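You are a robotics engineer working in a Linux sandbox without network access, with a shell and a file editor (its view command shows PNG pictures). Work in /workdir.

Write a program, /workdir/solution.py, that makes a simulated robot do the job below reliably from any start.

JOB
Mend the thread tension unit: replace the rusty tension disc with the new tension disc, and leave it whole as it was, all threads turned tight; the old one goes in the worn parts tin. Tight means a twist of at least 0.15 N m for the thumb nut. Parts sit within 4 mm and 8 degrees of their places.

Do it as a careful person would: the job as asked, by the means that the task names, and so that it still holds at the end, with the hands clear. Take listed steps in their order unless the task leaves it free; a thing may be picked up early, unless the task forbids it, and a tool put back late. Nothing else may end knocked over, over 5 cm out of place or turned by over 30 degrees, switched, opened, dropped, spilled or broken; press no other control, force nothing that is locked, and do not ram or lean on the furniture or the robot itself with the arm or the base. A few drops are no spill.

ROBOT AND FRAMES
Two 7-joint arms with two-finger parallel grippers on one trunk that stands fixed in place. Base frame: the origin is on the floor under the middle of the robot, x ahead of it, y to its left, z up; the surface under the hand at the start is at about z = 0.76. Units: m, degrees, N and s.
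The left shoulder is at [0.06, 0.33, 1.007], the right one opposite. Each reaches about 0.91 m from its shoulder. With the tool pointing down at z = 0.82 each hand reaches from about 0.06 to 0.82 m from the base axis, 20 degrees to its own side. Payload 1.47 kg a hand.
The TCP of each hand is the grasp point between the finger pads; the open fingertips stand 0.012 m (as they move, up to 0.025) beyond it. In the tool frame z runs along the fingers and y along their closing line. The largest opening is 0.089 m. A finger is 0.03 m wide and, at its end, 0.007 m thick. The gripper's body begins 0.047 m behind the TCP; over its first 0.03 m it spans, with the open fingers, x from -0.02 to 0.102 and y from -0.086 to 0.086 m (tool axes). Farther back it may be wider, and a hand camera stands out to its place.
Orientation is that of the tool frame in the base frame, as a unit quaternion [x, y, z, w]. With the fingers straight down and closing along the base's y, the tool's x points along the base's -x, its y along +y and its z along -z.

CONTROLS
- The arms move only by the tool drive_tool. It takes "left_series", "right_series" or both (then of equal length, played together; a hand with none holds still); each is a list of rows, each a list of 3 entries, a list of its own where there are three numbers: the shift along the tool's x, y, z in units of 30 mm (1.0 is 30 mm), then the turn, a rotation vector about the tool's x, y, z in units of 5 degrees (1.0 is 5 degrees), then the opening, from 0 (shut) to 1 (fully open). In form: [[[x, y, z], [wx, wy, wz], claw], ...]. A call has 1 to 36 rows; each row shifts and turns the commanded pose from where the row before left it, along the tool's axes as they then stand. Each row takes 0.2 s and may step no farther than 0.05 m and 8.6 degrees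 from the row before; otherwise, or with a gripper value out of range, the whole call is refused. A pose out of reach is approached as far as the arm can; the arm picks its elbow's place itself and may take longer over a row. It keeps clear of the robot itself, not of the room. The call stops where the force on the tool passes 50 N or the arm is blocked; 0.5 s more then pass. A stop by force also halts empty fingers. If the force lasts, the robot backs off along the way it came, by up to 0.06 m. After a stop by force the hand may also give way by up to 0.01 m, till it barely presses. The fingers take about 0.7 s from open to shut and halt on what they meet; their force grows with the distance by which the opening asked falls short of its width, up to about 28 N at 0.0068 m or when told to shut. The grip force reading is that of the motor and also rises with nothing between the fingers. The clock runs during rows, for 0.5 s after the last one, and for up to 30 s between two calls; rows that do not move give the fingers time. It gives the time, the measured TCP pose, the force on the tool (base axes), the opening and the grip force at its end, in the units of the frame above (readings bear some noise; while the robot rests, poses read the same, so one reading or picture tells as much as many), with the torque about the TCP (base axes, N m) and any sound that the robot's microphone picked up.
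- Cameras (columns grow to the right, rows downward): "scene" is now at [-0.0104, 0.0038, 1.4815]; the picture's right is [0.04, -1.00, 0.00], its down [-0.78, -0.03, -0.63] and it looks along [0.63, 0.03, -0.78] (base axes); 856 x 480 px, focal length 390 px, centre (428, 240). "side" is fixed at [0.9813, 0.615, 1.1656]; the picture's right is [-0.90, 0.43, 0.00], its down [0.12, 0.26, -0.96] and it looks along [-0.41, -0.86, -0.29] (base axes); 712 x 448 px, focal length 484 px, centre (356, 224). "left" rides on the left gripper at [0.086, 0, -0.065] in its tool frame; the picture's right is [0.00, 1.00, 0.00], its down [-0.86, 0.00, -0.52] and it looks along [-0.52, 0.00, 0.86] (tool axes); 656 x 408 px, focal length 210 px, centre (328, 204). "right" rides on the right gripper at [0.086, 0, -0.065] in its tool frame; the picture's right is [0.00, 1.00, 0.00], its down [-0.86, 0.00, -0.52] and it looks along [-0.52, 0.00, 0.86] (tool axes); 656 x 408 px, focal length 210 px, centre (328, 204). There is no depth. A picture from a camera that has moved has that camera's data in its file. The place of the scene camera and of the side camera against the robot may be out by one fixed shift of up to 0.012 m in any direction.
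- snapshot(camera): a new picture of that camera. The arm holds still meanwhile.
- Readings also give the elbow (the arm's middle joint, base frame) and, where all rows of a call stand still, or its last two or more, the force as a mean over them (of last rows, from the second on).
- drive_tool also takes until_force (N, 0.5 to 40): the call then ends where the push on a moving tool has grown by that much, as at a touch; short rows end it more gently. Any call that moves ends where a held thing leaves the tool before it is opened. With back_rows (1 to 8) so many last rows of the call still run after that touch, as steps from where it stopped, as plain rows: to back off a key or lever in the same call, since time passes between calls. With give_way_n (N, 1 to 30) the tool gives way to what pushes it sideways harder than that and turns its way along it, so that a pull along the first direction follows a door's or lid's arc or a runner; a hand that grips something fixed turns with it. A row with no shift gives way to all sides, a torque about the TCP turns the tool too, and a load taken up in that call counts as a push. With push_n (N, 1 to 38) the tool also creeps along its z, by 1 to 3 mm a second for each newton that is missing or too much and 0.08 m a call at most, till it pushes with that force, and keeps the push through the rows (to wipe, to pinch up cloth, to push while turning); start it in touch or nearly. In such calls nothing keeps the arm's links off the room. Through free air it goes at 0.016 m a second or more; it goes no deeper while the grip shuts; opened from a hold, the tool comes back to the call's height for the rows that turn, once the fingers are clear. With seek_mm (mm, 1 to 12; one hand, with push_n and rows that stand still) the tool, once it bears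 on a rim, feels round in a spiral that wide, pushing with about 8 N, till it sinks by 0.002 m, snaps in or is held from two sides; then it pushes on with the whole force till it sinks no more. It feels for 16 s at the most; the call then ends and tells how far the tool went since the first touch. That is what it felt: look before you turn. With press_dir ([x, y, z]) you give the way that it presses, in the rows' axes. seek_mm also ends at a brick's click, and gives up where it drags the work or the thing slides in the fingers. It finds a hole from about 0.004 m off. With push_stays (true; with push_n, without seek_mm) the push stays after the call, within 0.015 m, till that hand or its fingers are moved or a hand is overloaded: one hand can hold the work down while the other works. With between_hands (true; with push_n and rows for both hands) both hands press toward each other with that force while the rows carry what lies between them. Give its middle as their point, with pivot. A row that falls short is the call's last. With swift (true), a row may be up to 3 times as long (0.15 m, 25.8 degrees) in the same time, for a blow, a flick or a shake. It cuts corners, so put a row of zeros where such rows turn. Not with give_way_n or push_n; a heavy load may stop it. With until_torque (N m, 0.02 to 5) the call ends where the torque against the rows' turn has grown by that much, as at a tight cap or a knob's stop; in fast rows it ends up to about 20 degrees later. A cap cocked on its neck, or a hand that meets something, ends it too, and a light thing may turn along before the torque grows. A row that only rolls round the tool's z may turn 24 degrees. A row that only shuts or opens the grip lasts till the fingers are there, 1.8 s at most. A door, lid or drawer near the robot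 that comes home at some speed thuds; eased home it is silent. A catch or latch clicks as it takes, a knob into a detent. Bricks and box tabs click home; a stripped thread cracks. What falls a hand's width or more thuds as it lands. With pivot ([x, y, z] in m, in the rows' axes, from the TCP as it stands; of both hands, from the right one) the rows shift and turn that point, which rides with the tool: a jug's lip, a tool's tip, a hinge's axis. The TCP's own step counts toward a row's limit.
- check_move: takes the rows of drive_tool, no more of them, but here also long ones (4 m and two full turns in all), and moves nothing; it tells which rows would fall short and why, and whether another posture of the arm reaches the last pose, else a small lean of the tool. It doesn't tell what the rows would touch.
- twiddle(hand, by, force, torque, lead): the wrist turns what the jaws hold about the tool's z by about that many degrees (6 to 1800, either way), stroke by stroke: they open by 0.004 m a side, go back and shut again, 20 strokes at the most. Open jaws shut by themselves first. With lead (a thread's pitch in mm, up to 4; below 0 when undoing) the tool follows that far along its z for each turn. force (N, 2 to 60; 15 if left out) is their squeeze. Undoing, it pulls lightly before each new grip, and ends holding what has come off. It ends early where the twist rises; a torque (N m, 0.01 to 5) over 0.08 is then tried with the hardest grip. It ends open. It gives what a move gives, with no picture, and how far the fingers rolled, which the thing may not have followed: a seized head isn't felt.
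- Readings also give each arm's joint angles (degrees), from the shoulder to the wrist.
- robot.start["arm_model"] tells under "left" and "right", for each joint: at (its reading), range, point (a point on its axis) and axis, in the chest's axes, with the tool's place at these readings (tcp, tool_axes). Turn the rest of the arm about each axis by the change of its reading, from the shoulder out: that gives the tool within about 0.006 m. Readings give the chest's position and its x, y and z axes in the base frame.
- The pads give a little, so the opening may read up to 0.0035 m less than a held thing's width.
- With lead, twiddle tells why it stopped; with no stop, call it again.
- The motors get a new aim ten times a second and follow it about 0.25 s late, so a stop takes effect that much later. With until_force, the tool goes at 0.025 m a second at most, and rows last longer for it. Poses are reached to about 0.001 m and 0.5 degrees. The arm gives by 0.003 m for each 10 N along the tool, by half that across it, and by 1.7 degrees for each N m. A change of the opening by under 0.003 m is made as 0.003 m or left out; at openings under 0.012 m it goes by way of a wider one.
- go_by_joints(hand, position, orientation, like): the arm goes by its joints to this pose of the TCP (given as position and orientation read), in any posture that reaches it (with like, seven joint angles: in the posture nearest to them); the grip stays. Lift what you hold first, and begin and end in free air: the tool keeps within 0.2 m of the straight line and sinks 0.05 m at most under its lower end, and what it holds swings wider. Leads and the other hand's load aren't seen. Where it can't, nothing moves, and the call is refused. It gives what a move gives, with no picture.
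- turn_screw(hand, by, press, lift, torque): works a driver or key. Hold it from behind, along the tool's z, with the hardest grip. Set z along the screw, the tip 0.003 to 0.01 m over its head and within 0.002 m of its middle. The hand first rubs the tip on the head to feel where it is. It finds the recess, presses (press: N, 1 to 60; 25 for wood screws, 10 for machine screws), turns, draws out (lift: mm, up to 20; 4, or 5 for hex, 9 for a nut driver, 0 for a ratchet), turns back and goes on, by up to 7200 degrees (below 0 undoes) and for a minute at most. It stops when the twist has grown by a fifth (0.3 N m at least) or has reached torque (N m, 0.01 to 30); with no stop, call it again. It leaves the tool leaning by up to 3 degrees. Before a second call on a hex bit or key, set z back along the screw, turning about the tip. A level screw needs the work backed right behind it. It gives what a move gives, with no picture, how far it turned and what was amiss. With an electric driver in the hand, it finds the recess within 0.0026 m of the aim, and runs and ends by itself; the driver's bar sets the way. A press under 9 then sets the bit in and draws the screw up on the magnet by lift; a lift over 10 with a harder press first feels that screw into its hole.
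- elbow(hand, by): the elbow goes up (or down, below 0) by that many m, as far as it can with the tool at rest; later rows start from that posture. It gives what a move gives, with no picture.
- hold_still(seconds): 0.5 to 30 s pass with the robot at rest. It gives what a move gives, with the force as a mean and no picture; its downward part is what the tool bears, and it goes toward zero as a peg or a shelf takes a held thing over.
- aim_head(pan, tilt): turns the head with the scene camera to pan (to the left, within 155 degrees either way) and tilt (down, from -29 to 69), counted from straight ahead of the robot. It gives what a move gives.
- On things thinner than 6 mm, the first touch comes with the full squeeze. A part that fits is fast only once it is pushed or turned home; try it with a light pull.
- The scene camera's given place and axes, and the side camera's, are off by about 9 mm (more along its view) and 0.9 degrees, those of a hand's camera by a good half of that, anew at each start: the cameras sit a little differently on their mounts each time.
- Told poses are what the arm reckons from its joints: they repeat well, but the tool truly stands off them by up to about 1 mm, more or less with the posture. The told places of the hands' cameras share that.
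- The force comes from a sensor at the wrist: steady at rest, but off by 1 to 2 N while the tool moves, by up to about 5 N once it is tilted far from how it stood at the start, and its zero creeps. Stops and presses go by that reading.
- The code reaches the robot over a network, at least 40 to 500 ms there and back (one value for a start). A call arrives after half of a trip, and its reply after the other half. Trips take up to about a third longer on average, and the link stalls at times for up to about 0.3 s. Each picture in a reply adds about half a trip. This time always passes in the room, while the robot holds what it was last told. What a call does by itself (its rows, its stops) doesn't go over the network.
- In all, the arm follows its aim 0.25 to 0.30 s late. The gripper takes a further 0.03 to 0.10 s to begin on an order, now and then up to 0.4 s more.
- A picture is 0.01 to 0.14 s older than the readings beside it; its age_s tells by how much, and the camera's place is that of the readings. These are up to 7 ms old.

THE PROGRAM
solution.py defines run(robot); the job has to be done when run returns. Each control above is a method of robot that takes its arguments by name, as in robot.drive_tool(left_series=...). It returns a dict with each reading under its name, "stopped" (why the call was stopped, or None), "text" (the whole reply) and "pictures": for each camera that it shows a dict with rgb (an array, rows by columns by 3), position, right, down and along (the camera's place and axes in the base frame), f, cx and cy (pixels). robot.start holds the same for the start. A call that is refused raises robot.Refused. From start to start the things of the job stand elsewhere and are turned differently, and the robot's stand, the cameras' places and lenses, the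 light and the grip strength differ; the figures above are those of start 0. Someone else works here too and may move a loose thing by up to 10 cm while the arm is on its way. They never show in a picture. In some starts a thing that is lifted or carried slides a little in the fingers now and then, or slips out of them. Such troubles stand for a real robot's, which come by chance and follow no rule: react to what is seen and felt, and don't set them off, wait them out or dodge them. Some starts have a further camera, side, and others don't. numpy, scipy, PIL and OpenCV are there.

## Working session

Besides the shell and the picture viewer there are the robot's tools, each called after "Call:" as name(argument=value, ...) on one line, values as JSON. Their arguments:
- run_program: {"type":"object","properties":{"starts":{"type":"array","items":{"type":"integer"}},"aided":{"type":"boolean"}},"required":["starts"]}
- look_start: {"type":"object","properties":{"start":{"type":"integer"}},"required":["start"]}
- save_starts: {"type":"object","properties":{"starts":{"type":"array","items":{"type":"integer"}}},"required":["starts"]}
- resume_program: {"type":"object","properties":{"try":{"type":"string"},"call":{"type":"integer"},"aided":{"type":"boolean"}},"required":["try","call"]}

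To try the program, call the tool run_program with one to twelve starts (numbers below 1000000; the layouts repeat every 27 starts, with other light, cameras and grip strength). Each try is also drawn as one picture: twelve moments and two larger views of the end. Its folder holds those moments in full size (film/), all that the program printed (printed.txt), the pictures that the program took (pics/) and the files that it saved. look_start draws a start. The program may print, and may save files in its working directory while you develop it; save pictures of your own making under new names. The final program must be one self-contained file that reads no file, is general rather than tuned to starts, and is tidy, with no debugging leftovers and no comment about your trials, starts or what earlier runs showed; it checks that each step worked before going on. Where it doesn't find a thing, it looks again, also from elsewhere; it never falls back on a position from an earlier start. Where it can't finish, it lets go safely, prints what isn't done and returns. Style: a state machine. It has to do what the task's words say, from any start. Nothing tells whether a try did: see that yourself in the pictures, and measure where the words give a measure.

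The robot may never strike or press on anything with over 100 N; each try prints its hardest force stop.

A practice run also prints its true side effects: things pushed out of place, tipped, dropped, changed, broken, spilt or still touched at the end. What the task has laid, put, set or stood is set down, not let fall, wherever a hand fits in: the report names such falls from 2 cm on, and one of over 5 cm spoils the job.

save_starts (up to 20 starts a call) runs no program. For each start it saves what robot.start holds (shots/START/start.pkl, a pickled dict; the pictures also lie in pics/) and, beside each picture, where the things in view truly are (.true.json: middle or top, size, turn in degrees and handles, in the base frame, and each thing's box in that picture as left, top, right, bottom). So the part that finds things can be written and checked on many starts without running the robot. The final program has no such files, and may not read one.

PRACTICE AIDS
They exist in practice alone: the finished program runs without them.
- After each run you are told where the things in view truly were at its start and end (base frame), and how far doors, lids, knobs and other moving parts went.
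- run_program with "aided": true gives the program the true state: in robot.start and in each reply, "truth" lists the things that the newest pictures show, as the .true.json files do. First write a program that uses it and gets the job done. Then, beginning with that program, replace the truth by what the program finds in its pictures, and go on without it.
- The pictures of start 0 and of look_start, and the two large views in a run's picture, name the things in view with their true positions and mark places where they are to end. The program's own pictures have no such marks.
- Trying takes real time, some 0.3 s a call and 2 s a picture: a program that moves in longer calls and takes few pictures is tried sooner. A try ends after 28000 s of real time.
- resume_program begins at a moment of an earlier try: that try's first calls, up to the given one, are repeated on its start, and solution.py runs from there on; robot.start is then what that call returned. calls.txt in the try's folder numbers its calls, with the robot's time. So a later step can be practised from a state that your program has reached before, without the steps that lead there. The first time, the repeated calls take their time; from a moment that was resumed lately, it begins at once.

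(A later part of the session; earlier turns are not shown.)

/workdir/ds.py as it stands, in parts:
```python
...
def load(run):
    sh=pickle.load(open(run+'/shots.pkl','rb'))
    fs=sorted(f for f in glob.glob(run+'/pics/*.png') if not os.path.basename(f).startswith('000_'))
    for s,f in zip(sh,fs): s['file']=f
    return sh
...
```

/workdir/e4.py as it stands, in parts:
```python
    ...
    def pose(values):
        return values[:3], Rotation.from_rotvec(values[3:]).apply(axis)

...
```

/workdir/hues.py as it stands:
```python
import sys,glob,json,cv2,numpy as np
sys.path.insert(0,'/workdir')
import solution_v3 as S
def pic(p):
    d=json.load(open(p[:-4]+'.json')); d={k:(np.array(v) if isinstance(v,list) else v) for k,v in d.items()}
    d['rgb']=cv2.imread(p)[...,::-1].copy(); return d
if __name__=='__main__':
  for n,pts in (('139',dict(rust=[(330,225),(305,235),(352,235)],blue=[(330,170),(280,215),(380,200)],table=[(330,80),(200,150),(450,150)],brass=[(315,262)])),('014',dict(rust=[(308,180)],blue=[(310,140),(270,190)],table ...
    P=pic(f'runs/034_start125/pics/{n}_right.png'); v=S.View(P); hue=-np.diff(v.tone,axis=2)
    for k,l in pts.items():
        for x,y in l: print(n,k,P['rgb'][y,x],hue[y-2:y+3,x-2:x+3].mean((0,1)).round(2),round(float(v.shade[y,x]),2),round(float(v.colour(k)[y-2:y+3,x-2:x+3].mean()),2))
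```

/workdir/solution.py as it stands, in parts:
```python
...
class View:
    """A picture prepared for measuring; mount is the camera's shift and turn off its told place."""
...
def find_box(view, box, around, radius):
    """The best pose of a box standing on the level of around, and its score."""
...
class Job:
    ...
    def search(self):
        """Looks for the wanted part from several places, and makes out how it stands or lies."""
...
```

```bash
cd /workdir && ls runs/036_start143/pics | tr '\n' ' '; echo; sed -n 420,900p src/job.py
```

```text
000_left.json 000_left.png 000_right.json 000_right.png 000_scene.json 000_scene.png 000_side.json 000_side.png 005_scene.json 005_scene.png 012_left.json 012_left.png 015_left.json 015_left.png 017_left.json 017_left.png 019_left.json 019_left.png 022_left.json 022_left.png 031_left.json 031_left.png 070_left.json 070_left.png 077_left.json 077_left.png 083_left.json 083_left.png 090_left.json 090_left.png 095_left.json 095_left.png 097_left.json 097_left.png 099_left.json 099_left.png 102_left.json 102_left.png 104_left.json 104_left.png 106_left.json 106_left.png 108_left.json 108_left.png 112_left.json 112_left.png 119_left.json 119_left.png 125_left.json 125_left.png 130_left.json 130_left.png 132_left.json 132_left.png 139_left.json 139_left.png 150_left.json 150_left.png 156_left.json 156_left.png 166_left.json 166_left.png 173_left.json 173_left.png 180_left.json 180_left.png 186_left.json 186_left.png 200_left.json 200_left.png 231_left.json 231_left.png 
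        easy reach and clearest of other things; the first pitch and sidestep are preferred. Leaning
        fingers take the part near their lower corner, which has to stay off the table."""
        arm, outline, posts = self.arm, hand_outline(part.diameter + FINGER_GAP), self.posts(part)
        rated = []
        for yaw, pitch, sidestep in product(yaws, pitches, sidesteps):
            wrist = np.clip(wrap(arm.wrist_at(tips, yaw)), -165, 165)
            yaw = arm.yaw_for(tips, wrist)
            rotation = tool_rotation(yaw, pitch)
            axis = rotation.apply(UP)
            point = (tips + 0.012 * np.hypot(*axis[:2]) * UP + 0.016 * axis * [1, 1, 0]
                     - tip_length(part.diameter) * axis + tool_rotation(yaw).apply([sidestep, 0, 0]))
            grip = Grip(point, yaw, pitch)
            reach = min(arm.reach_margin(place, axis) for place in (point, self.hover_point(grip)))
            facing = np.cos(np.radians(yaw - arm.bearing(tips)))
            costs = (self.crowding(*(point + rotation.apply(points) for points in outline), posts),
                     5000 * max(0.012 - reach, 0),
                     2 * max(abs(wrist) - 140, 0) + 0.02 * abs(yaw - arm.yaw),
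                     200 * max(facing + 0.2, 0) if pitch < min(LEANS) else 20 * max(-facing, 0),
                     abs(pitch - pitches[0]) + 1000 * abs(sidestep - sidesteps[0]),
                     150 * sum(grip.likeness(failed) for failed in self.failed_grips))
            rated.append((sum(costs), grip))
        return min(rated, key=lambda each: each[0])[1]

    def posts(self, but):
        """The place, radius and height of each slender thing that the hand has to keep off."""
        widest = max(part.diameter for part in [NUT, *self.stack])
        posts = [(self.stud, widest / 2, SPRING.seat + 0.005), (self.stud, NUT.diameter / 2, STUD_TOP + 0.012)]
        posts += [(place, 0.004, EYELET[2]) for place in corners(self.boxes[BLOCK], *EYELET[:2])]
        return posts + [(place, part.diameter / 2, 0.02) for part, place in self.loose_parts(but)]

    def crowding(self, fingers, body, posts):
        """A cost for how close these points of the hand come to things."""
        hand = np.vstack([fingers, body])
        height, room = hand[:, 2] - self.level, self.map.at(self.map.room, hand)
        gaps = [np.maximum(spacing(hand, self.stud) - 0.03, height - 0.09)[len(fingers):],
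                np.maximum(room - 0.005, height - 0.035)[len(fingers):]]
        gaps += [np.maximum(spacing(hand, place) - radius, height - top) - 0.005 for place, radius, top in posts]
        for box, pose in self.boxes.items():
            gap = box_gap(box, pose, hand)
            gaps.append(np.maximum((np.abs(gap) if box.hollow else gap) - 0.005, height - box.rim[1] - 0.001))
        gaps = np.concatenate(gaps)
        near_things = np.maximum(0.015 - room, 0)[height < 0.04]
        near_tall = np.maximum(0.04 - self.map.at(self.map.berth, hand), 0)
        return (5000 * np.maximum(-gaps, 0).sum() + 100 * np.maximum(0.012 - gaps, 0).sum()
                + 100 * near_things.sum() + 30 * near_tall.sum())

    def hover_point(self, grip):
        """Where the hand stands at the height of travel, drawn back from a grip along its fingers."""
        axis = tool_rotation(grip.yaw, max(grip.pitch, min(LEANS))).apply(UP)
        return grip.point + axis * (self.level + CARRY - grip.point[2]) / axis[2]

    def loose_parts(self, but):
        """The parts that stand about, with their places."""
        return [(part, place) for part, place in self.places.items() if part not in self.stack and part is not but]

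    def floor_under(self, points):
        """The points of the table, of the block's top or of the tin's floor under these."""
        height = self.level + sum(box.floor * (box_gap(box, pose, points) < 0) for box, pose in self.boxes.items())
        return points * [1, 1, 0] + np.multiply.outer(height, UP)

    def floor(self, around, radius, step, ruled_out=()):
        """A grid of the points round a place on which the wanted part may rest."""
        grid = level_grid(around, radius, step).reshape(-1, 3)
        free = (self.map.at(self.map.margin, grid) > 0) & (spacing(grid, self.stud) > 0.018)
        for place in ruled_out:
            free &= spacing(grid, place) > 0.015
        for other, place in self.loose_parts(self.wanted):
            free &= spacing(grid, place) > other.diameter / 2
        return self.floor_under(grid[free])

    def free_spot(self):
        """A point of the table near the unit, in easy reach, with room all round it."""
        grid = self.map.grid
        lacking = [0.06 - self.map.room, 0.08 - self.map.margin, 0.1 - spacing(grid, self.stud),
                   spacing(grid, self.arm.shoulder) - 0.66, (BERTH - self.map.berth) / 2]
        lacking += [0.075 - spacing(grid, place) for _, place in self.loose_parts(self.held)]
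        cost = spacing(grid, self.stud) + 5 * np.maximum(lacking, 0).sum(axis=0)
        return grid.reshape(-1, 3)[cost.argmin()]

    def open_spot(self, *ends):
        """The place nearest the way between the ends at which the hand can turn all round."""
        grid = self.map.grid
        reach = spacing(grid, self.arm.shoulder)
        spots = np.vstack([self.stud, grid[(self.map.berth > BERTH) & (reach > 0.3) & (reach < 0.68)]])
        return spots[sum(spacing(spots, end) for end in ends).argmin()]

    # ------------------------------------------------------------ looking

    def look(self):
        side = self.arm.side
        return View(self.robot.snapshot(camera=side)['pictures'][side], self.mount, self.arm.fingertips())

    def head_views(self):
        for pan, tilt in ((0, 50), (20, 45), (-20, 45), (0, 62)):
            self.robot.aim_head(pan=pan, tilt=tilt)
            yield View(self.robot.snapshot(camera='scene')['pictures']['scene'])

    def stations(self, point):
        """Places from which to look for something: near the point first, then all round it."""
        shifts = [(0, 0), *(0.22 * SECTORS.T)]
        return [self.open_spot(point[:2] + shift) for shift in shifts]

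    def views_from(self, spot, height):
        """Three pictures of what is round a spot, from all sides and from this height, if in reach."""
        while height > CARRY and self.arm.reach_margin(self.above(spot, height)) < 0.014:
            height = max(height - 0.01, CARRY)
        foot = corners(self.boxes[BLOCK], BLOCK.length / 2, BLOCK.width / 2)
        views = []
        for wrist in np.array([120, 0, -120]) * (1 if self.arm.wrist > 0 else -1):
            self.travel(self.above(spot, height), self.arm.yaw_for(spot, wrist))
            views.append(self.look())
            views[-1].expect_edges(np.vstack([foot, foot + BLOCK.floor * UP, self.stud + STUD_TOP * UP]))
        return views

    def examine(self, views, station, ruled_out):
        """Looks closely at what may be the wanted part in these views; gives the likeliest one's score,
        middle and axis. Places where the part surely isn't are added to ruled_out."""
        part, best, seen = self.wanted, (0.0, None, None), []
        while len(seen) < 3 and best[0] < 0.55:
            score, rough, _ = locate_part(views, part, self.floor(station, 0.2, 0.002, ruled_out + seen), 30)
            log('   rough', part.name, score, rough)
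            if score < 0.42:
                break
            close = self.views_from(self.open_spot(rough), CARRY)
            score, centre, axis = locate_part(close, part, self.floor(rough, 0.02, 0.001), 18)
            log('   close', part.name, score, centre, axis)
            if score > best[0]:
                evidence = sum(end_evidence(view, part, centre, axis) for view in close)
                log('   ends', evidence)
                best = (score, centre, -axis if axis[2] in (0, 1) and evidence < -0.2 else axis)
            seen.append(rough)
            ruled_out += [rough] * int(score < 0.44)
        return best

    def see_box(self, view, box, around, least=0.45):
        pose, score = find_box(view, box, self.above(around, 0), 0.14)
        log('   box', box.name, pose, score)
        return pose if score > least else None

    def search_box(self, box, around):
        for station in self.stations(around):
            score, pose = max((find_box(view, box, station, 0.35)[::-1] for view in self.views_from(station, 0.19)),
                              key=lambda each: each[0])
            if score > 0.45:
                return pose
        raise GiveUp(f'the {box.name} is nowhere to be seen')

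    def sees_old_disc_in_tin(self, view):
        tin = self.see_box(view, TIN, self.boxes.get(TIN, self.arm.pos), least=0.35)
        if tin is None:
            return False
        floor = tin[:3] + (TIN.floor + OLD.height / 2) * UP
        return any(score > 0.4 and spacing(centre, floor) < 0.032
                   for score, centre in part_candidates(view, OLD, floor, 0.03))

    def held_offset(self, view):
        """How far the held part's middle stands off the hand's axis, along the pads."""
        part, along = self.held, self.arm.rot.apply([1, 0, 0])
        middle = self.arm.tcp_in(view.picture) + (part.height / 2 - self.grip_height(part)) * UP
        shifts = np.linspace(-0.008, 0.008, 41)[:, None]
        scores = part_score(view, part, middle + shifts * along) - 25 * np.abs(shifts[:, 0])
        shift = fit_outlines(lambda trial: [(view, *part_outline(part, middle + trial * along, UP, view.eye))],
                             shifts[scores.argmax()], [0.001], (2, 1.5))
        log('   held', part.name, shift, scores.max())
        return shift * along

    # ------------------------------------------------------------ handling

    def holds(self):
        arm = self.arm
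        return bool(self.held) and abs(arm.width - self.held.diameter) < 0.003 and arm.reading('gripper_force') > 6

    def take(self, part, tilt=0.0):
        """Notes that the fingers have shut on this part, which stood so many degrees off upright."""
        self.held, self.tilt, self.grip_pitch, self.top_rise = part, tilt, self.arm.pitch, 0.0
        self.fit_tries = 0 if tilt or abs(self.grip_pitch) > 2 else 2
        self.check_grip()

    def check_grip(self):
        if self.held and not self.holds():
            raise Setback(f'the {self.held.name} is not in the fingers')

    def go(self, target, yaw=None, pitch=None):
        arm = self.arm
        goal = tool_rotation(arm.yaw if yaw is None else yaw, arm.pitch if pitch is None else pitch)
        stopped = arm.move(target, yaw, pitch)
        self.check_grip()
        pos, rot = arm.measured()
        if stopped or np.linalg.norm(pos - target) > 0.006 or (goal.inv() * rot).magnitude() > np.radians(4):
            raise Setback(f'the hand did not get to its place ({stopped or "out of reach"})')

    def descend(self, target):
        if self.arm.feel_to(target) > 0.003:
            raise Setback('something is in the way of the fingers')

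    def rise(self):
        """Rises to the height at which the hand travels, unless the stud keeps hold of the part."""
        arm, start, height = self.arm, self.arm.pos[2], self.level + CARRY
        if start > height - 0.002:
            return True
        if not self.held or spacing(arm.pos, self.stud) > 0.015:
            return not arm.lift(height)
        stopped = arm.lift(height, 0.005, until_force=6)
        if stopped and self.holds():
            arm.feel_down(start)
        return not stopped

    def lift_clear(self):
        risen = self.rise()
        self.check_grip()
        if not risen:
            raise Setback('the hand is held back')
        if self.arm.pitch < min(LEANS) - 2:
            self.go(self.arm.pos, pitch=0)

    def travel(self, target, yaw, pitch=0):
        """Goes to a pose over the things on the table; a long turn is made upright, away from tall ones."""
        arm = self.arm
        self.lift_clear()
        way = np.linspace(arm.pos, target, 5)
        cramped = (self.map.at(self.map.berth, way) < BERTH) & (spacing(way, self.stud) > 0.01)
        if (cramped.any() or abs(arm.pitch) > 2) and abs(yaw - arm.yaw) > 30:
            spot = np.append(self.open_spot(arm.pos, target)[:2], way[:, 2].max())
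            span = sorted(arm.yaw_for(spot, wrist) for wrist in (-160, 160))
            self.go(spot, np.clip(arm.yaw, *span), 0)
            self.go(spot, np.clip(yaw, *span), 0)
        self.go(target, yaw, pitch)

    def hover(self, grip):
        self.travel(self.hover_point(grip), grip.yaw, grip.pitch)

    def hover_over_stud(self, wrist):
        """Goes over the stud and measures its place anew; gives the last picture."""
        for _ in range(4):
            before = self.stud
            self.travel(self.above(before, CARRY + 0.002), self.arm.yaw_for(before, np.clip(wrist, -150, 150)))
            view = self.look()
            seen = self.see_box(view, BLOCK, before)
            self.boxes[BLOCK] = self.search_box(BLOCK, before) if seen is None else seen
            if seen is not None and spacing(seen, before) < 0.008:
                return view
        raise Setback('the tension unit does not stay in its place')

    def set_down(self, grip):
        """Lowers the held part till it rests; gives how much higher than the grip point that is."""
        self.go(grip + 0.03 * UP)
        left = self.arm.feel_down(grip[2] - 0.008, 2)
        self.check_grip()
        return left - 0.008

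    def let_go(self, part, gap=0.012):
        arm = self.arm
        arm.set_opening(max(arm.width, part.diameter if part else 0) + gap)
        self.lift_clear()

    def feel_top(self):
        """The height of the topmost part on the stud, felt with a fingertip on each side of the stud."""
        arm = self.arm
        arm.opening = PROBE_OPENING
        self.go(self.above(self.stud, CARRY + 0.006))
        arm.set_opening(PROBE_OPENING)
        tips = tip_length(PROBE_OPENING)
        if arm.feel_down(self.level + OLD.seat + tips - 0.005, 2) < 0.0015:
            raise Setback('the tension unit is not to be felt')
        top = arm.measured()[0][2] - tips
        arm.lift(self.level + CARRY)
        return top

    def shed_old_disc(self):
        """Holds the pressure disc just off its seat till the rusty disc no longer clings to it."""
        arm = self.arm
        arm.lift(arm.pos[2] + 0.013, 0.005, until_force=6)
        for _ in range(20):
            self.check_grip()
            view = self.look()
            toward = unit((view.eye - self.stud) * [1, 1, 0])
            spokes = Rotation.from_euler('z', np.linspace(-35, 35, 9)[:, None], degrees=True).apply(toward)
            rim = self.above(self.stud, OLD.seat + OLD.rim[1]) + OLD.diameter / 2 * spokes
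            if view.sample(view.colour(OLD.colour), view.project(rim)).mean() > 0.3:
                return
            arm.rest(1.5)
        arm.feel_down(self.level + self.grip_height(CUP, CUP.seat), 2)
        self.stack.append(CUP)
        self.held = None
        raise Setback('the rusty disc clings to the pressure disc')

    def thread_on(self, seated):
        """Feels the held part over the stud; tells whether it comes to rest at this height of the TCP."""
        arm = self.arm
        for _ in range(5):
            rests = arm.feel_down(seated - 0.01, 2) > 0.002
            self.check_grip()
            if arm.measured()[0][2] < seated + (0.0015 if self.held is NUT else 0.003):
                return rests
            arm.drive([arm.row()] * 3, push_n=4, seek_mm=4)
            self.check_grip()
        return False

    def comes_away(self):
        """Pulls lightly at the nut, and tells whether it follows."""
        arm = self.arm
        height = arm.measured()[0][2]
        for _ in range(3):
            arm.lift(height + 0.0028)
            if arm.measured()[0][2] > height + 0.0013 and abs(arm.force[2]) < 3:
                return True
            if arm.force[2] < -1.2:
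                break
        arm.lift(height)
        return False

    def reach_nut(self, wrist):
        self.arm.opening = NUT.diameter + 0.012
        self.hover_over_stud(0.9 * self.arm.sign * wrist)
        self.descend(self.above(self.stud, self.grip_height(NUT, NUT.seat + self.top_rise)))

    def regrip_nut(self, wrist):
        """Opens, turns the hand back to this wrist angle and takes hold of the nut again. A sideways
        pull on the shut fingers shows that the stud is off the hand's axis, and corrects its place."""
        arm, force_before = self.arm, self.arm.force
        arm.opening = NUT.diameter + 0.012
        grip = self.above(self.stud, self.grip_height(NUT, NUT.seat + self.top_rise))
        arm.drive([arm.row(), arm.row(arm.rot.inv().apply(grip - arm.pos))]
                  + arm.roll_rows(wrist - arm.sign * arm.wrist))
        force_open = arm.force
        arm.set_opening(NUT.squeeze)
        if abs(arm.width - NUT.diameter) > 0.003:
            raise Setback('the thumb nut is not between the fingers')
        pull = np.clip(force_before + arm.force - 2 * force_open, -6, 6)
        self.boxes[BLOCK][:2] += (COMPLIANCE * pull)[:2]

    def park(self, arms):
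        for arm in arms:
            arm.move([0.36, arm.sign * 0.46, 1.08], arm.sign * 45, 0)

    def withdraw(self):
        arm = self.arm
        arm.lift(max(arm.pos[2], self.level + CARRY))
        arm.move(self.above(arm.pos + 0.12 * unit(arm.shoulder - arm.pos), 0.25), pitch=0)

    def abandon(self, reason):
        """Sets down what the hand holds, clears away and tells what is left to do."""
        if self.arm:
            with suppress(Setback, self.robot.Refused):
                if self.holds():
                    self.put_aside()
            with suppress(Setback, self.robot.Refused):
                if self.holds():
                    self.arm.feel_down(self.level, 2)
                self.held = None
                self.let_go(None)
                self.withdraw()
        fitted = self.stack == MENDED[:len(self.stack)]
        left = ['put the rusty disc in the tin'] * (not self.discarded)
        left += [f'fit the {part.name}' for part in MENDED[len(self.stack) if fitted else 0:]]
        left += ['tighten the thumb nut'] * (not self.tight)
        print(f'Stopped: {reason}. Not done: {", ".join(left) or "the last check"}.')


def run(robot):
    job = Job(robot)
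    try:
        job.work()
    except GiveUp as reason:
        job.abandon(reason)
    else:
        print('The tension unit is mended.')
```

View /workdir/runs/036_start143/film.png

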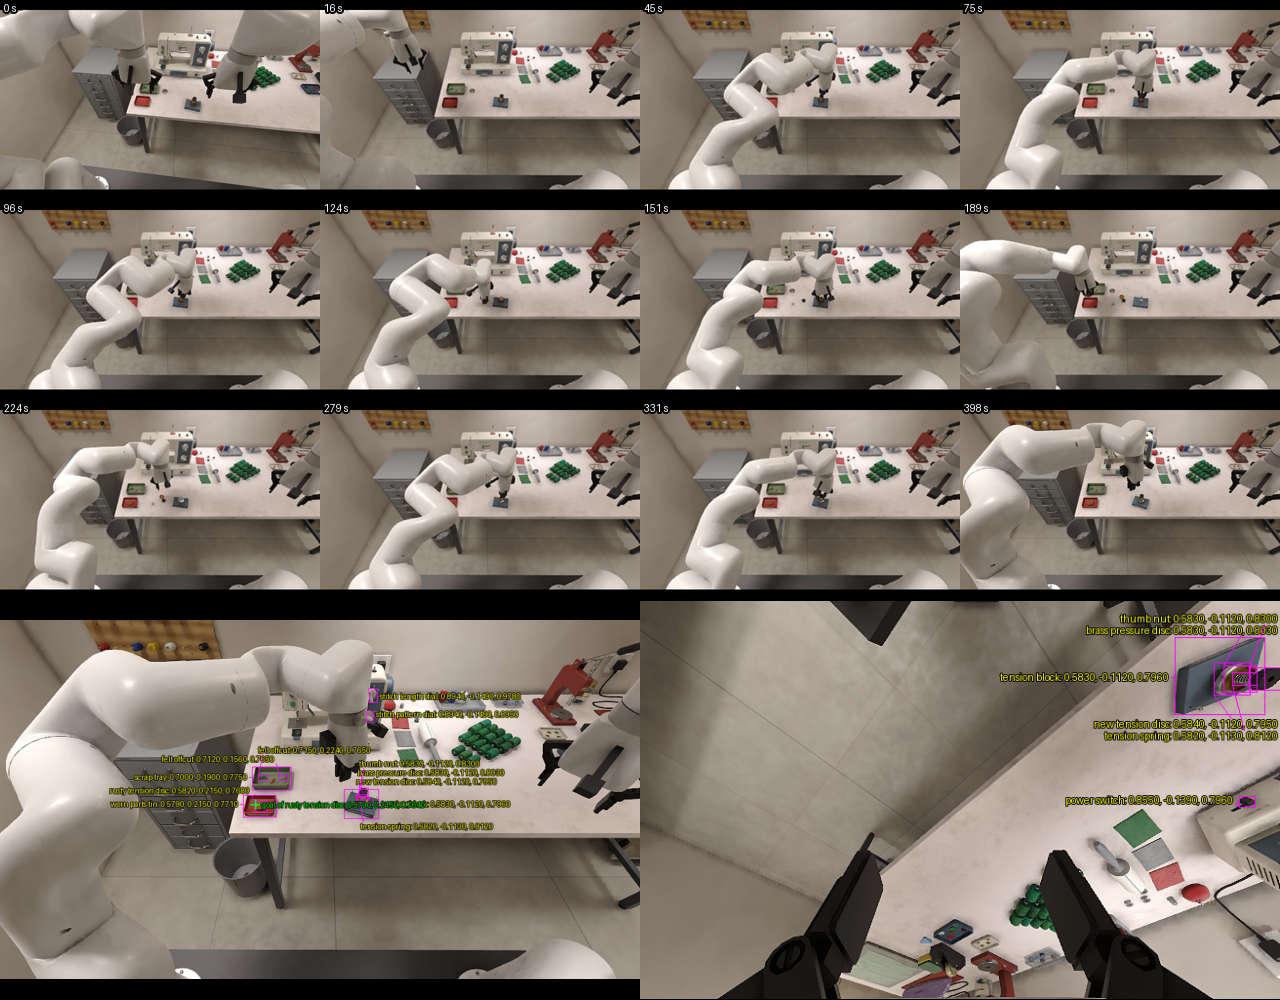

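```bash
cd /workdir && cat cal1.py | head -60; cat sheet.py; cat runs/036_start143/pics/200_left.json; grep -n "snapshot\|twiddle" runs/036_start143/calls.txt | tr '\n' ';'
```

```text
import numpy as np,pickle,time,cv2,sys
from multiprocessing import Pool
from calset import *
import cand as S
from scipy.spatial.transform import Rotation
cv2.setNumThreads(1)
REF={r[0]:r[2] for r in pickle.load(open('cal0.pkl','rb'))}; REF[125]=REF[2825]=REF[5525]
K=float(sys.argv[1]); STEP=int(sys.argv[2])
def one(a):
    s,ps=a; T=truth(s); rng=np.random.default_rng(s); P=[pic(p) for p in ps]; want=REF[s]
    if K:
        want=K*rng.normal(size=6)*[.0032,.0032,.0066,.006,.006,.006]
        for p in P:
            v=S.View(p,REF[s]); told=Rotation.from_rotvec(want[3:]).apply(np.eye(3)).T@v.axes
            p['right'],p['down'],p['along']=told; p['position']=v.eye-want[:3]@told
    views=[S.View(p) for p in P]; t=time.time()
    seen,sc=max((S.find_box(views[0].remount(m),S.BLOCK,T[:3]+[.01,.01,0],0.14) for m in S.TRIAL_MOUNTS),key=lambda e:e[1])
    tr=[S.calibrate(views,*S.rough_calibration(views,seen[:3],m)) for m in S.TRIAL_MOUNTS]
    pose,m,ag=max(tr,key=lambda e:e[2])
    m2,ag2=m,ag
    return s,sc,want,m2-want,ag,ag2,pose-T,[e[2].mean() for e in tr],time.time()-t,seen-T
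if __name__=='__main__':
    c=list(cases().items()); c=c[::STEP]+[x for x in c if x[0] in (125,126,2825) and x not in c[::STEP]]
    R=Pool(2).map(one,c); pickle.dump(R,open('cal1.pkl','wb')); np.set_printoptions(precision=4,suppress=True,linewidth=200)
    print(len(R),'first min',min(r[1] for r in R),'seen err',max(np.hypot(*r[9][:2]) for r in R),'time',np.mean([r[8] for r in R]),'mount err max',np.abs([r[3] for r in R]).max(0))
    for r in sorted(R,key=lambda r:r[5])[:7]+[r for r in R if r[0]%2700==125]: print(r[0],'%.2f'%r[1],(r[2]*1000).round(),(r[3]*1000).round(1),np.round(r[5],2),(r[6][:2]*1000).round(1),np.round(r[7],2))
import sys,glob,cv2,numpy as np,re
run=sys.argv[1]; tiles=[]
for d in sorted(glob.glob(f'runs/{run}_start*'),key=lambda s:int(s.split('start')[1])):
    n=int(open(d+'/calls.txt').read().strip().split('\n')[-1].split()[0])
    ps=sorted(p for p in glob.glob(d+'/pics/*.png') if re.search('left|right',p))
    im=cv2.imread(ps[-1]); t=cv2.resize(im[165:275,263:393],None,fx=2.4,fy=2.4,interpolation=cv2.INTER_CUBIC)
    cv2.putText(t,d.split('start')[1],(4,20),0,0.7,(0,255,255),2); tiles.append(t)
while len(tiles)%4: tiles.append(tiles[0]*0)
cv2.imwrite('sheet.png',np.vstack([np.hstack(tiles[i:i+4]) for i in range(0,len(tiles),4)]))
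{"position": [0.5802, -0.0278, 0.94], "right": [0.9996, 0.0293, 0.0019], "down": [0.0243, -0.8583, 0.5124], "along": [0.0166, -0.5122, -0.8587], "f": 209.8, "cx": 328.0, "cy": 204.0, "age_s": 0.025}4:4 5.7 s snapshot;9:9 20.0 s snapshot;11:11 25.2 s snapshot;13:13 27.6 s snapshot;15:15 29.3 s snapshot;17:17 31.1 s snapshot;24:24 52.8 s snapshot;54:54 118.7 s snapshot;60:60 128.5 s snapshot;65:65 137.4 s snapshot;71:71 146.0 s snapshot;75:75 153.2 s snapshot;77:77 155.4 s snapshot;79:79 157.6 s snapshot;81:81 159.7 s snapshot;83:83 161.8 s snapshot;85:85 164.0 s snapshot;87:87 166.2 s snapshot;90:90 169.8 s snapshot;96:96 177.7 s snapshot;101:101 188.9 s snapshot;106:106 195.5 s snapshot;108:108 198.6 s snapshot;114:114 207.7 s snapshot;123:123 223.9 s snapshot;129:129 231.7 s snapshot;138:138 247.2 s snapshot;144:144 255.6 s snapshot;150:150 265.2 s snapshot;156:156 275.4 s snapshot;168:168 297.0 s snapshot;190:190 373.2 s twiddle;191:191 386.2 s twiddle;195:195 389.1 s snapshot;
```

```bash
cd /workdir && cat src/vision.py | sed -n 1,330p
```

```text
# ---------------------------------------------------------------- vision

SECTORS = np.array([np.cos(np.arange(6) * np.pi / 3), np.sin(np.arange(6) * np.pi / 3)])


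def unit(vectors):
    return vectors / np.maximum(np.linalg.norm(vectors, axis=-1, keepdims=True), 1e-12)


def spacing(first, second):
    """The distance between points as seen from above."""
    return np.linalg.norm(np.asarray(first)[..., :2] - np.asarray(second)[..., :2], axis=-1)


def ramp(value, low, high):
    return np.clip((value - low) / (high - low), 0, 1)


def told_axes(picture):
    return np.array([picture[axis] for axis in ('right', 'down', 'along')])


class View:
    """A picture prepared for measuring; mount is the camera's shift and turn off its told place."""

    def __init__(self, picture, mount=np.zeros(6), fingertips=None):
        self.picture = picture
        self.remount(mount)
        rgb = cv2.GaussianBlur(picture['rgb'].astype(np.float32), (0, 0), 0.7) + 6
        rows, columns = rgb.shape[:2]
        middle = rgb[rows // 4:-rows // 3, columns // 3:-columns // 3].reshape(-1, 3)
        brightness = middle.sum(axis=1)
        rgb /= np.median(middle[brightness >= np.median(brightness)], axis=0)
        channels = cv2.transform(np.sqrt(rgb), np.array([[1, 1, 1], [5, -5, 0], [0, 5, -5]]) / 3)
        self.slope = [cv2.Sobel(channels, -1, *order, scale=0.25) for order in ((1, 0), (0, 1))]
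        self.tone = np.log(rgb)
        self.shade = self.tone.mean(axis=2)
        smooth = cv2.GaussianBlur(self.shade, (0, 0), 0.7)
        self.relief = np.hypot(*np.gradient(smooth))
        self.calm = ramp(self.relief, 0.04, 0.02).astype(np.float32)
        self.clear = np.pad(np.ones((rows - 4, columns - 4), np.float32), 2)
        if fingertips is not None:
            for tip in self.project(fingertips):
                top = max(int(tip[:, 1].min()) - 4, 0)
                if tip[:, 0].mean() < self.project(fingertips)[..., 0].mean():
                    self.clear[top:, :max(int(tip[:, 0].max()) + 4, 0)] = 0
                else:
                    self.clear[top:, max(int(tip[:, 0].min()) - 3, 0):] = 0
        self._colours = {}

    def remount(self, mount):
        told = told_axes(self.picture)
        self.eye = self.picture['position'] + mount[:3] @ told
        self.axes = Rotation.from_rotvec(mount[3:]).apply(np.eye(3)) @ told
        return self

    def project(self, points):
        local = (points - self.eye) @ self.axes.T
        centre = np.array([self.picture['cx'], self.picture['cy']]) - 0.5
        return centre + self.picture['f'] * local[..., :2] / np.maximum(local[..., 2:], 1e-3)

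    @staticmethod
    def sample(image, pixels):
        flat = np.resize(pixels.astype(np.float32), (pixels.size // 2000 + 1, 1000, 2))
        values = cv2.remap(image, flat, None, cv2.INTER_LINEAR).reshape(-1, *image.shape[2:])
        return values[:pixels.size // 2].reshape(pixels.shape[:-1] + image.shape[2:])

    def expect_edges(self, points):
        """Edges within the hull of these points belong to a known thing, and count little as clutter."""
        known = np.zeros(self.calm.shape, np.float32)
        cv2.fillConvexPoly(known, cv2.convexHull(self.project(points).round().astype(np.int32)), 0.8)
        self.calm = np.maximum(self.calm, cv2.dilate(known, np.ones((9, 9))))

    def colour(self, name):
        """How much each pixel looks like this material, from 0 to 1."""
        if name not in self._colours:
            red, green, red_spread, green_spread = HUES[name]
            hue = -np.diff(self.tone, axis=2)
            match = np.exp(-0.25 * (((hue[..., 0] - red) / red_spread) ** 2
                                    + ((hue[..., 1] - green) / green_spread) ** 2) ** 2)
            if name == 'steel':
                match *= np.maximum(ramp(cv2.GaussianBlur(self.relief, (0, 0), 1.5), 0.012, 0.025),
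                                    ramp(np.abs(self.shade), 0.25, 0.45))
            elif name == 'coil':
                grain = np.abs(cv2.Laplacian(cv2.GaussianBlur(self.shade, (0, 0), 0.7), -1))
                match *= ramp(cv2.GaussianBlur(grain, (0, 0), 1.5), 0.012, 0.025)
            elif name == 'red':
                match *= ramp(hue[..., 0], 0.15, 0.3)
            elif name == 'table':
                match *= self.calm * ramp(self.shade, -0.7, -0.5)
            elif name in ('black', 'blue'):
                match *= ramp(self.shade, -0.3, -0.5)
            self._colours[name] = (match * self.clear).astype(np.float32)
        return self._colours[name]

    def trace(self, points, tangents):
        """Pixels and normals of a line in space."""
        pixels = self.project(points)
        along = unit(self.project(points + 1e-4 * tangents) - pixels)
        return pixels, along[..., ::-1] * [1, -1]

    def contrast(self, pixels, directions):
        across, down = (self.sample(slope, pixels) for slope in self.slope)
        step = across * directions[..., :1] + down * directions[..., 1:]
        return np.linalg.norm(step, axis=-1)

    def share(self, values, pixels):
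        """The mean of the values at those pixels that the fingers leave in sight."""
        seen = self.sample(self.clear, pixels)
        return (values * seen).sum(axis=-1) / np.maximum(seen.sum(axis=-1), 0.45 * seen.shape[-1])

    def support(self, points, tangents, inside):
        """How much of an outline round this inner point lies on sharp edges, and the pixels outside it."""
        pixels, normals = self.trace(points, tangents)
        normals *= np.sign(np.sum((pixels - self.project(inside)[..., None, :]) * normals, -1, keepdims=True))
        across = self.contrast(pixels, normals)
        rivals = np.maximum(self.contrast(pixels, normals[..., ::-1] * [1, -1]),
                            self.contrast(pixels + 3 * normals, normals))
        edge = ramp(across - rivals, 0.004, 0.022)[..., None]
        facing = np.maximum(normals @ SECTORS, 0) ** 4 * self.sample(self.clear, pixels)[..., None]
        sectors = ((edge * facing).sum(axis=-2) + 0.3) / (facing.sum(axis=-2) + 0.6)
        return np.exp(np.log(sectors).mean(axis=-1)), pixels + 6 * normals

    def edges(self, points, tangents, reach):
        """The strongest edge within so many pixels of each outline point, with its weight."""
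        pixels, normals = self.trace(points, tangents)
        steps = np.linspace(-reach, reach, 25)
        probes = pixels[:, None] + steps[:, None] * normals[:, None]
        profile = self.contrast(probes, normals[:, None])
        best = np.argmax(profile * np.exp(-0.5 * (steps / reach) ** 2), axis=1)
        index = np.arange(len(pixels))
        near = np.exp(-0.5 * (steps - steps[best, None]) ** 2)
        peak = near * np.maximum(profile - 0.7 * profile[index, best, None], 0) + 1e-9 * near
        offset = peak @ steps / peak.sum(axis=1)
        weight = ramp(profile[index, best], 0.006, 0.03) * (np.abs(best - 12) < 12)
        weight *= self.sample(self.clear, probes).min(axis=1)
        return pixels + offset[:, None] * normals, normals, weight


def part_outline(part, centres, axis, eye):
    """Points and tangents on the silhouette of a round part, as seen from the eye."""
    centres = np.asarray(centres)[..., None, :]
    rise = (eye - centres) @ axis
    toward = eye - centres - rise[..., None] * axis
    slant = np.linalg.norm(toward, axis=-1) / np.maximum(np.abs(rise), 1e-6)
    toward = unit(toward)
    aside = np.cross(axis, toward)
    angle = np.linspace(0, 2 * np.pi, 36, endpoint=False) + np.pi / 36
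    sides = int((part.rim[1] - part.rim[0]) / 0.0025)
    level = np.concatenate([-np.sign(np.cos(angle)), np.tile(np.linspace(-1, 1, sides + 2)[1:-1], 2)])
    level = np.sign(rise) * level
    angle = np.concatenate([angle, np.repeat([np.pi / 2, -np.pi / 2], sides)])
    ahead, across = part.diameter / 2 * np.cos(angle), part.diameter / 2 * np.sin(angle)
    height = (sum(part.rim) + level * (part.rim[1] - part.rim[0])) / 2
    if part.hub:
        depth = np.sqrt(np.maximum(part.hub ** 2 / 4 - across ** 2, 0))
        stands_out = (level == -1) & (depth > 0) & (depth + part.rim[0] * slant > np.abs(ahead))
        ahead, height = np.where(stands_out, np.sign(ahead) * depth, ahead), height * ~stands_out
    ahead, across = ahead[..., None], across[:, None]
    points = centres + ahead * toward + across * aside + (height[..., None] - part.height / 2) * axis
    tangents = unit(ahead * aside - across * toward)
    tangents[..., 36:, :] = axis
    return points, tangents


def box_outline(box, pose, eye):
    """Points and tangents on the silhouette of a box at (x, y, z of its foot, yaw in radians)."""
    first = np.array([np.cos(pose[3]), np.sin(pose[3]), 0])
    second = np.cross(UP, first)
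    share = np.linspace(-0.4, 0.4, 14)[:, None]
    points, tangents = [], []
    for out, depth, along, span in ((first, box.length, second, box.width),
                                    (second, box.width, first, box.length)):
        for side in (out, -out):
            middle = pose[:3] + depth / 2 * side
            points.append(middle + share * span * along + box.rim[int((eye - middle) @ side < 0)] * UP)
            tangents.append(np.tile(along, (len(share), 1)))
    return np.concatenate(points), np.concatenate(tangents)


def corners(pose, half_length, half_width):
    """The four corners of a level rectangle round a pose."""
    local = list(product((-half_length, half_length), (-half_width, half_width), [0]))
    return pose[:3] + Rotation.from_rotvec(pose[3] * UP).apply(local)


def box_gap(box, pose, points):
    """How far points lie outside the box as seen from above; below 0 inside it."""
    local = np.abs((points - pose[:3]) @ Rotation.from_rotvec(pose[3] * UP).as_matrix())
    return np.maximum(local[..., 0] - box.length / 2, local[..., 1] - box.width / 2)


def fit_outlines(outlines, start, spread, reaches=(4, 2.5, 1.5, 1.5)):
    """Adjusts values, known to about spread, till outlines(values) lie on the pictures' edges.

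    outlines gives a list of (view, points, tangents).
    """
    start, spread = np.asarray(start, float), np.asarray(spread, float)
    change = np.zeros(len(start))
    for reach in reaches:
        found = [view.edges(points, tangents, reach)
                 for view, points, tangents in outlines(start + change * spread)]

        def errors(trial):
            misses = [weight * np.sum((view.project(points) - pixels) * normals, axis=1)
                      for (view, points, _), (pixels, normals, weight)
                      in zip(outlines(start + trial * spread), found)]
            return np.concatenate(misses + [0.5 * trial])

        change = least_squares(errors, change, loss='soft_l1', f_scale=0.15 * reach, max_nfev=8).x
    return start + change * spread


def part_score(view, part, centres, axis=UP):
    """How well the picture shows the part at each of these places, from 0 to 1."""
    points, tangents = part_outline(part, centres, axis, view.eye)
    support, outer = view.support(points, tangents, centres)
    spokes = points[..., ::2, :] - np.asarray(centres)[..., None, :]
    inner = view.project(np.concatenate([points[..., ::2, :] - share * spokes for share in (0.25, 0.6)], -2))
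    colour = view.share(view.sample(view.colour(part.colour), inner), inner)
    calm = view.share(view.sample(view.calm, outer), outer)
    lighter = np.percentile(view.sample(view.shade, inner), 70, -1) - np.median(view.sample(view.shade, outer), -1)
    dark = ramp(lighter, -0.3, -0.6)
    tone = {'black': dark, 'steel': 1 - dark, 'coil': 1 - dark}.get(part.colour, 1)
    return np.sqrt(support * colour) * (0.4 + 0.6 * calm) * (0.5 + 0.5 * tone)


def part_candidates(view, part, around, radius, axis=UP):
    """Places of the part's middle on the level of around, best first, with their scores."""
    step = max(0.0012, np.linalg.norm(around - view.eye) / view.picture['f'])
    grid = level_grid(around, radius, step).reshape(-1, 3)
    size = int(0.7 * part.diameter / step) | 1
    grid = grid[view.sample(cv2.blur(view.colour(part.colour), (size, size)), view.project(grid)) > 0.35]
    scores = np.concatenate([[]] + [part_score(view, part, grid[first:first + 4000], axis)
                                    for first in range(0, len(grid), 4000)])
    found = []
    while len(grid) and len(found) < 4:
        found.append((scores.max(), grid[scores.argmax()]))
        apart = np.linalg.norm(grid - found[-1][1], axis=1) > part.diameter / 2
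        grid, scores = grid[apart], scores[apart]
    return found


def level_grid(around, radius, step):
    ticks = np.arange(-int(radius / step), int(radius / step) + 1) * step
    return around + np.stack(np.meshgrid(ticks, ticks, [0.0], indexing='ij'), -1)[:, :, 0]


def box_score(view, box, pose):
    """How well the picture shows the box at this pose; a hollow one is dark along its walls."""
    points, tangents = box_outline(box, pose, view.eye)
    centre = pose[:3] + box.rim[1] * UP
    inner = view.project(centre + 0.75 * (points - centre) * [1, 1, 0])
    colour = view.share(view.sample(view.colour(box.colour), inner), inner)
    walls = view.project(pose[:3] + 0.6 * box.rim[1] * UP + 0.95 * (points - centre) * [1, 1, 0])
    dark = ramp(np.percentile(view.sample(view.shade, walls), 25), -0.55, -0.9) if box.hollow else 1
    return np.sqrt(view.support(points, tangents, centre)[0] * colour) * dark


def fit_box(view, box, pose, reaches):
    return fit_outlines(lambda trial: [(view, *box_outline(box, trial, view.eye))],
                        pose, [0.005, 0.005, 1e-6, 0.1], reaches)


def settle_box(view, box, pose):
    """The pose close to this one whose outline lies on the sharpest edges, and not on lettering."""
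    def sharpness(trial):
        pixels, normals = view.trace(*box_outline(box, trial, view.eye))
        return view.share(view.contrast(pixels, normals), pixels)

    starts = [pose] + [pose + [*shift, 0, 0] for shift in 0.003 * SECTORS.T]
    return max((fit_box(view, box, start, (2.5, 1.5, 1.5)) for start in starts), key=sharpness)


def find_box(view, box, around, radius):
    """The best pose of a box standing on the level of around, and its score."""
    step = 0.003
    grid = level_grid(around, radius + 0.05, step)
    colour = view.sample(view.colour(box.colour), view.project(grid + box.rim[1] * UP))
    patch = level_grid(0, 0.075, step)
    matches = []
    for yaw in np.radians(np.arange(0, 180, 10)):
        outside = box_gap(box, np.array([0, 0, 0, yaw]), patch)
        inner, band = outside < 0, (outside > 0.004) & (outside < 0.016)
        matches.append(cv2.filter2D(colour, -1, inner / inner.sum() - band / band.sum()))
    match = np.max(matches, axis=0) * (np.linalg.norm(grid - around, axis=-1) < radius)
    best = (np.append(around, 0.0), 0.0)
    for _ in range(4):
        peak = np.unravel_index(match.argmax(), match.shape)
        if match[peak] < 0.25:
            break
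        yaw = np.radians(10 * np.argmax([each[peak] for each in matches]))
        pixels = 0.008 * view.picture['f'] / np.linalg.norm(grid[peak] - view.eye)
        for turn in (0, np.pi / 2):
            pose = fit_box(view, box, np.append(grid[peak], yaw + turn), np.geomspace(max(pixels, 2), 1.5, 4))
            pose = settle_box(view, box, pose)
            best = max(best, (pose, box_score(view, box, pose)), key=lambda each: each[1])
        match[np.linalg.norm(grid - grid[peak], axis=-1) < 0.06] = 0
    return best


def fit_part(view, part, centre):
    """The place of an upright part close to centre, on the same level, and its score."""
    centre = fit_outlines(lambda trial: [(view, *part_outline(part, trial, UP, view.eye))],
                          centre, [0.003, 0.003, 1e-6], (3, 2, 1.5))
    return centre, part_score(view, part, centre)


def end_evidence(view, part, centre, axis):
    """From -1 to 1: whether the end that faces the camera looks like the other end, or as it should."""
    if not part.ends:
        return 0.0
    sight = unit(view.eye - centre)
    slant = sight @ axis
    facing, toward = np.sign(slant) * axis, unit(sight - slant * axis)
    spokes = Rotation.from_rotvec(np.outer(np.linspace(-50, 50, 7), facing), degrees=True).apply(toward)
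    sharpness = []
    for radius, height in part.ends:
        arc = centre + (height - part.height / 2) * facing + radius * spokes
        pixels, normals = view.trace(arc, np.cross(facing, spokes))
        edge = view.contrast(pixels, normals) - view.contrast(pixels, normals[..., ::-1] * [1, -1])
        sharpness.append(max(view.share(edge, pixels), 0))
    top, underside = sharpness
    return np.sign(slant) * ramp(abs(slant), 0.2, 0.5) * (top - underside) / (top + underside + 0.02)


def joint_score(views, part, centres, axis):
    """How well three pictures show the part; the worst counts least, as it may be hidden there."""
    return [0.2, 0.4, 0.4] @ np.sort([part_score(view, part, centres, axis) for view in views], axis=0)
```

```bash
cd /workdir && cat calset.py | head -40; cat > t_turn.py <<'E'
import sys,glob,json,re,numpy as np,cv2
import solution as S
def pic(p):
    j=json.load(open(p[:-4]+'.json')); j['rgb']=cv2.imread(p)[...,::-1].copy()
    for k in ('position','right','down','along'): j[k]=np.array(j[k])
    return j
d=sys.argv[1]; at=np.array([float(sys.argv[2]),float(sys.argv[3]),0.76])
for p in sorted(glob.glob(d+'/pics/*.png')):
    if not re.search('left|right',p) or '/000_' in p: continue
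    v=S.View(pic(p)); pose,sc=S.find_box(v,S.BLOCK,at,0.05)
    if sc>0.45: print(p[-14:],pose[:2].round(4),round(np.degrees(pose[3])%180,1),round(sc,2))
E
python3 t_turn.py runs/036_start143 0.583 -0.112
```

```text
import glob,re,json,numpy as np,os
from hues import pic
def truth(start):
    for s in (start%27,start%27+27):
        for f in glob.glob(f'/workdir/shots/{s}/**/*.true.json',recursive=True):
            d=json.load(open(f))
            for t in (d if isinstance(d,list) else d.get('things',d)):
                if t['name']=='tension block': return np.array([*t['centre'][:2],0.76,np.radians(t['yaw'])])
def cases():
    out={}
    for d in sorted(glob.glob('/workdir/runs/0*_start*')):
        run,start=map(int,re.findall(r'\d+',d.split('/')[-1])[:2])
        ps=sorted(glob.glob(d+'/pics/*.png'),key=lambda p:int(os.path.basename(p).split('_')[0]))
        ps=[p for p in ps if '/000_' not in p]
        if len(ps)<6 or 'scene' not in ps[0] or any('scene' in p for p in ps[1:6]): continue
        z=[json.load(open(p[:-4]+'.json'))['position'][2] for p in ps[1:6]]
        if abs(z[0]-1.045)<0.02 and all(abs(x-0.955)<0.012 for x in z[1:]): out[start]=ps[1:6]
    d='/workdir/runs/034_start125/pics/'
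    out[125+27*100]=[d+n+'_right.png' for n in ['035','038','040','042','045']]
    out[125+27*200]=[d+n+'_right.png' for n in ['060','062','065','067','069']]
    return out
if __name__=='__main__':
    c=cases(); print(len(c),sorted(c)); print([s for s in c if truth(s) is None])
s/012_left.png [ 0.5838 -0.1173] 81.1 0.86
s/015_left.png [ 0.5846 -0.117 ] 81.1 0.8
s/017_left.png [ 0.5887 -0.1102] 80.7 0.53
s/019_left.png [ 0.5832 -0.1063] 81.2 0.78
s/022_left.png [ 0.5774 -0.1119] 81.1 0.77
s/031_left.png [ 0.5805 -0.1168] 81.1 0.83
s/077_left.png [ 0.5848 -0.1161] 81.1 0.87
s/090_left.png [ 0.5845 -0.1178] 80.9 0.77
s/097_left.png [ 0.5851 -0.1173] 80.5 0.46
s/106_left.png [ 0.585  -0.1175] 80.7 0.45
s/108_left.png [ 0.5821 -0.1171] 80.9 0.53
s/119_left.png [ 0.5845 -0.1175] 80.8 0.8
s/139_left.png [ 0.5846 -0.1176] 80.6 0.8
s/150_left.png [ 0.5837 -0.1237] 81.2 0.52
s/156_left.png [ 0.5847 -0.1177] 80.6 0.79
s/173_left.png [ 0.5842 -0.1176] 80.4 0.75
s/180_left.png [ 0.5855 -0.1197] 80.8 0.62
s/186_left.png [ 0.5776 -0.1108] 80.8 0.78
s/200_left.png [ 0.5778 -0.1102] 81.1 0.72
s/231_left.png [ 0.5887 -0.111 ] 69.5 0.75
```

```bash
cd /workdir && cat src/dev.py; cat build.sh; grep -l "twiddle" runs/0*/calls.txt | wc -l; for d in runs/03[3-6]_start*; do echo -n "$(basename $d):$(grep -c twiddle $d/calls.txt) "; done; echo; grep -h -A6 "twiddle\|twist" runs/035_start125/printed.txt | cut -c1-400 | tail -30
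```

```text
# ---- development wrapper (not part of the final program) ----
import pickle as _pickle
_SHORT={'thumb nut':'nut','tension spring':'spr','brass pressure disc':'cup','rusty tension disc':'old','new tension disc':'new','tension block':'blk','worn parts tin':'tin'}
_LOG=open('log.txt','w')
np.set_printoptions(precision=4,suppress=True,legacy='1.25')
def log(*a):
    print(*a,file=_LOG); _LOG.flush()
class _Spy:
    def __init__(s,robot):
        s._r=robot; s.start=robot.start; s.Refused=robot.Refused; s.truth={}; s.full={}; s.shots=[]; s.last=robot.start; s.n=0; s.side='right'
        s._truth(robot.start)
    def _truth(s,r):
        out=[]
        for t in r.get('truth',[]):
            if t['name'] in _SHORT and 'centre' in t:
                k=_SHORT[t['name']]; v=(tuple(t['centre']),t['tilt']); s.full[k]=t
                if s.truth.get(k)!=v: out.append('%s%s y%d t%d'%(k,[int(round(x*1000)) for x in t['centre']],t['yaw'],t['tilt']))
                s.truth[k]=v
        return ' '.join(out)
    def __getattr__(s,name):
        f=getattr(s._r,name)
        def g(**kw):
            import sys
            fr=sys._getframe(1); chain=[]
            while fr and len(chain)<5 and fr.f_code.co_name not in('run','_run'): chain.append(fr.f_code.co_name); fr=fr.f_back
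            s.n+=1
            r=f(**kw); tr=s._truth(r); tag='<'.join(chain)
            if name=='snapshot':
                p=r['pictures'][kw['camera']]
                s.shots.append(dict(tag=tag,n=s.n,camera=kw['camera'],cam={k:v for k,v in p.items() if k!='rgb'},truth=dict(s.full),seen=[_SHORT.get(t['name']) for t in r.get('truth',[])],last={k:v for k,v in s.last.items() if k not in('pictures','truth','text')}))
                _pickle.dump(s.shots,open('shots.pkl','wb'))
                log('#%d snap %d'%(s.n,len(s.shots)-1),kw['camera'],tag,tr)
            elif 'time_s' in r:
                s.last=r
                k='left' if 'left_series' in kw and 'right_series' not in kw else 'right' if 'right_series' in kw else kw.get('hand',s.side); s.side=k
                extra=[x.replace('stopped in row','STOP').replace('the force on the tool changed by as much as was asked','force').split('; the commanded')[0][:170] for x in r['text'].split('\n') if not x.startswith(('time_s','left_','right_','chest','head','left joints','right joints'))]
                R=Rotation.from_quat(r[k+'_orientation']); z=R.apply([0,0,1]); x=R.apply([-1,0,0])
                log('#%d %.0fs'%(s.n,r['time_s']),tag,k[0],[round(v*1000,1) for v in r[k+'_position']],'ln%.1f,%.1f yw%.0f j%.0f'%(np.degrees(z[0]),np.degrees(z[1]),np.degrees(np.arctan2(x[1],x[0])),r[k+'_joint angles'][6]),'F%s'%r[k+'_ft_force'],'Tz%.2f'%r[k+'_wrist_torque'][2],'w%.1f/%.0f'%(r[k+'_gripper_width']*1000,r[k+'_gripper_force']),' '.join(extra),tr)
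            return r
        return g
_run=run
def run(robot):
    import traceback
    try: _run(_Spy(robot))
    except Exception:
        log(traceback.format_exc()); raise
#!/bin/bash
# dev build: ./build.sh dev [extra files]; final: ./build.sh
cd /workdir
if [ "$1" = dev ]; then shift; cat src/head.py src/vision.py src/arm.py src/job.py "$@" src/dev.py > solution.py
else cat src/head.py src/vision.py src/arm.py src/job.py | grep -v '^ *log(' > solution.py; fi
python3 -c "compile(open('solution.py').read(),'s','exec')"; python3 -m pyflakes solution.py 2>/dev/null; wc -l solution.py
107
033_start112:2 033_start117:2 033_start120:2 033_start123:2 034_start124:2 034_start125:0 034_start126:2 034_start127:2 034_start128:2 034_start129:2 034_start130:2 034_start131:2 034_start132:2 034_start133:2 034_start134:2 034_start135:2 035_start125:2 035_start126:2 035_start128:2 036_start136:2 036_start137:2 036_start138:2 036_start139:2 036_start140:2 036_start141:1 036_start142:2 036_start143:2 036_start144:2 036_start145:2 036_start146:2 036_start147:2 
```

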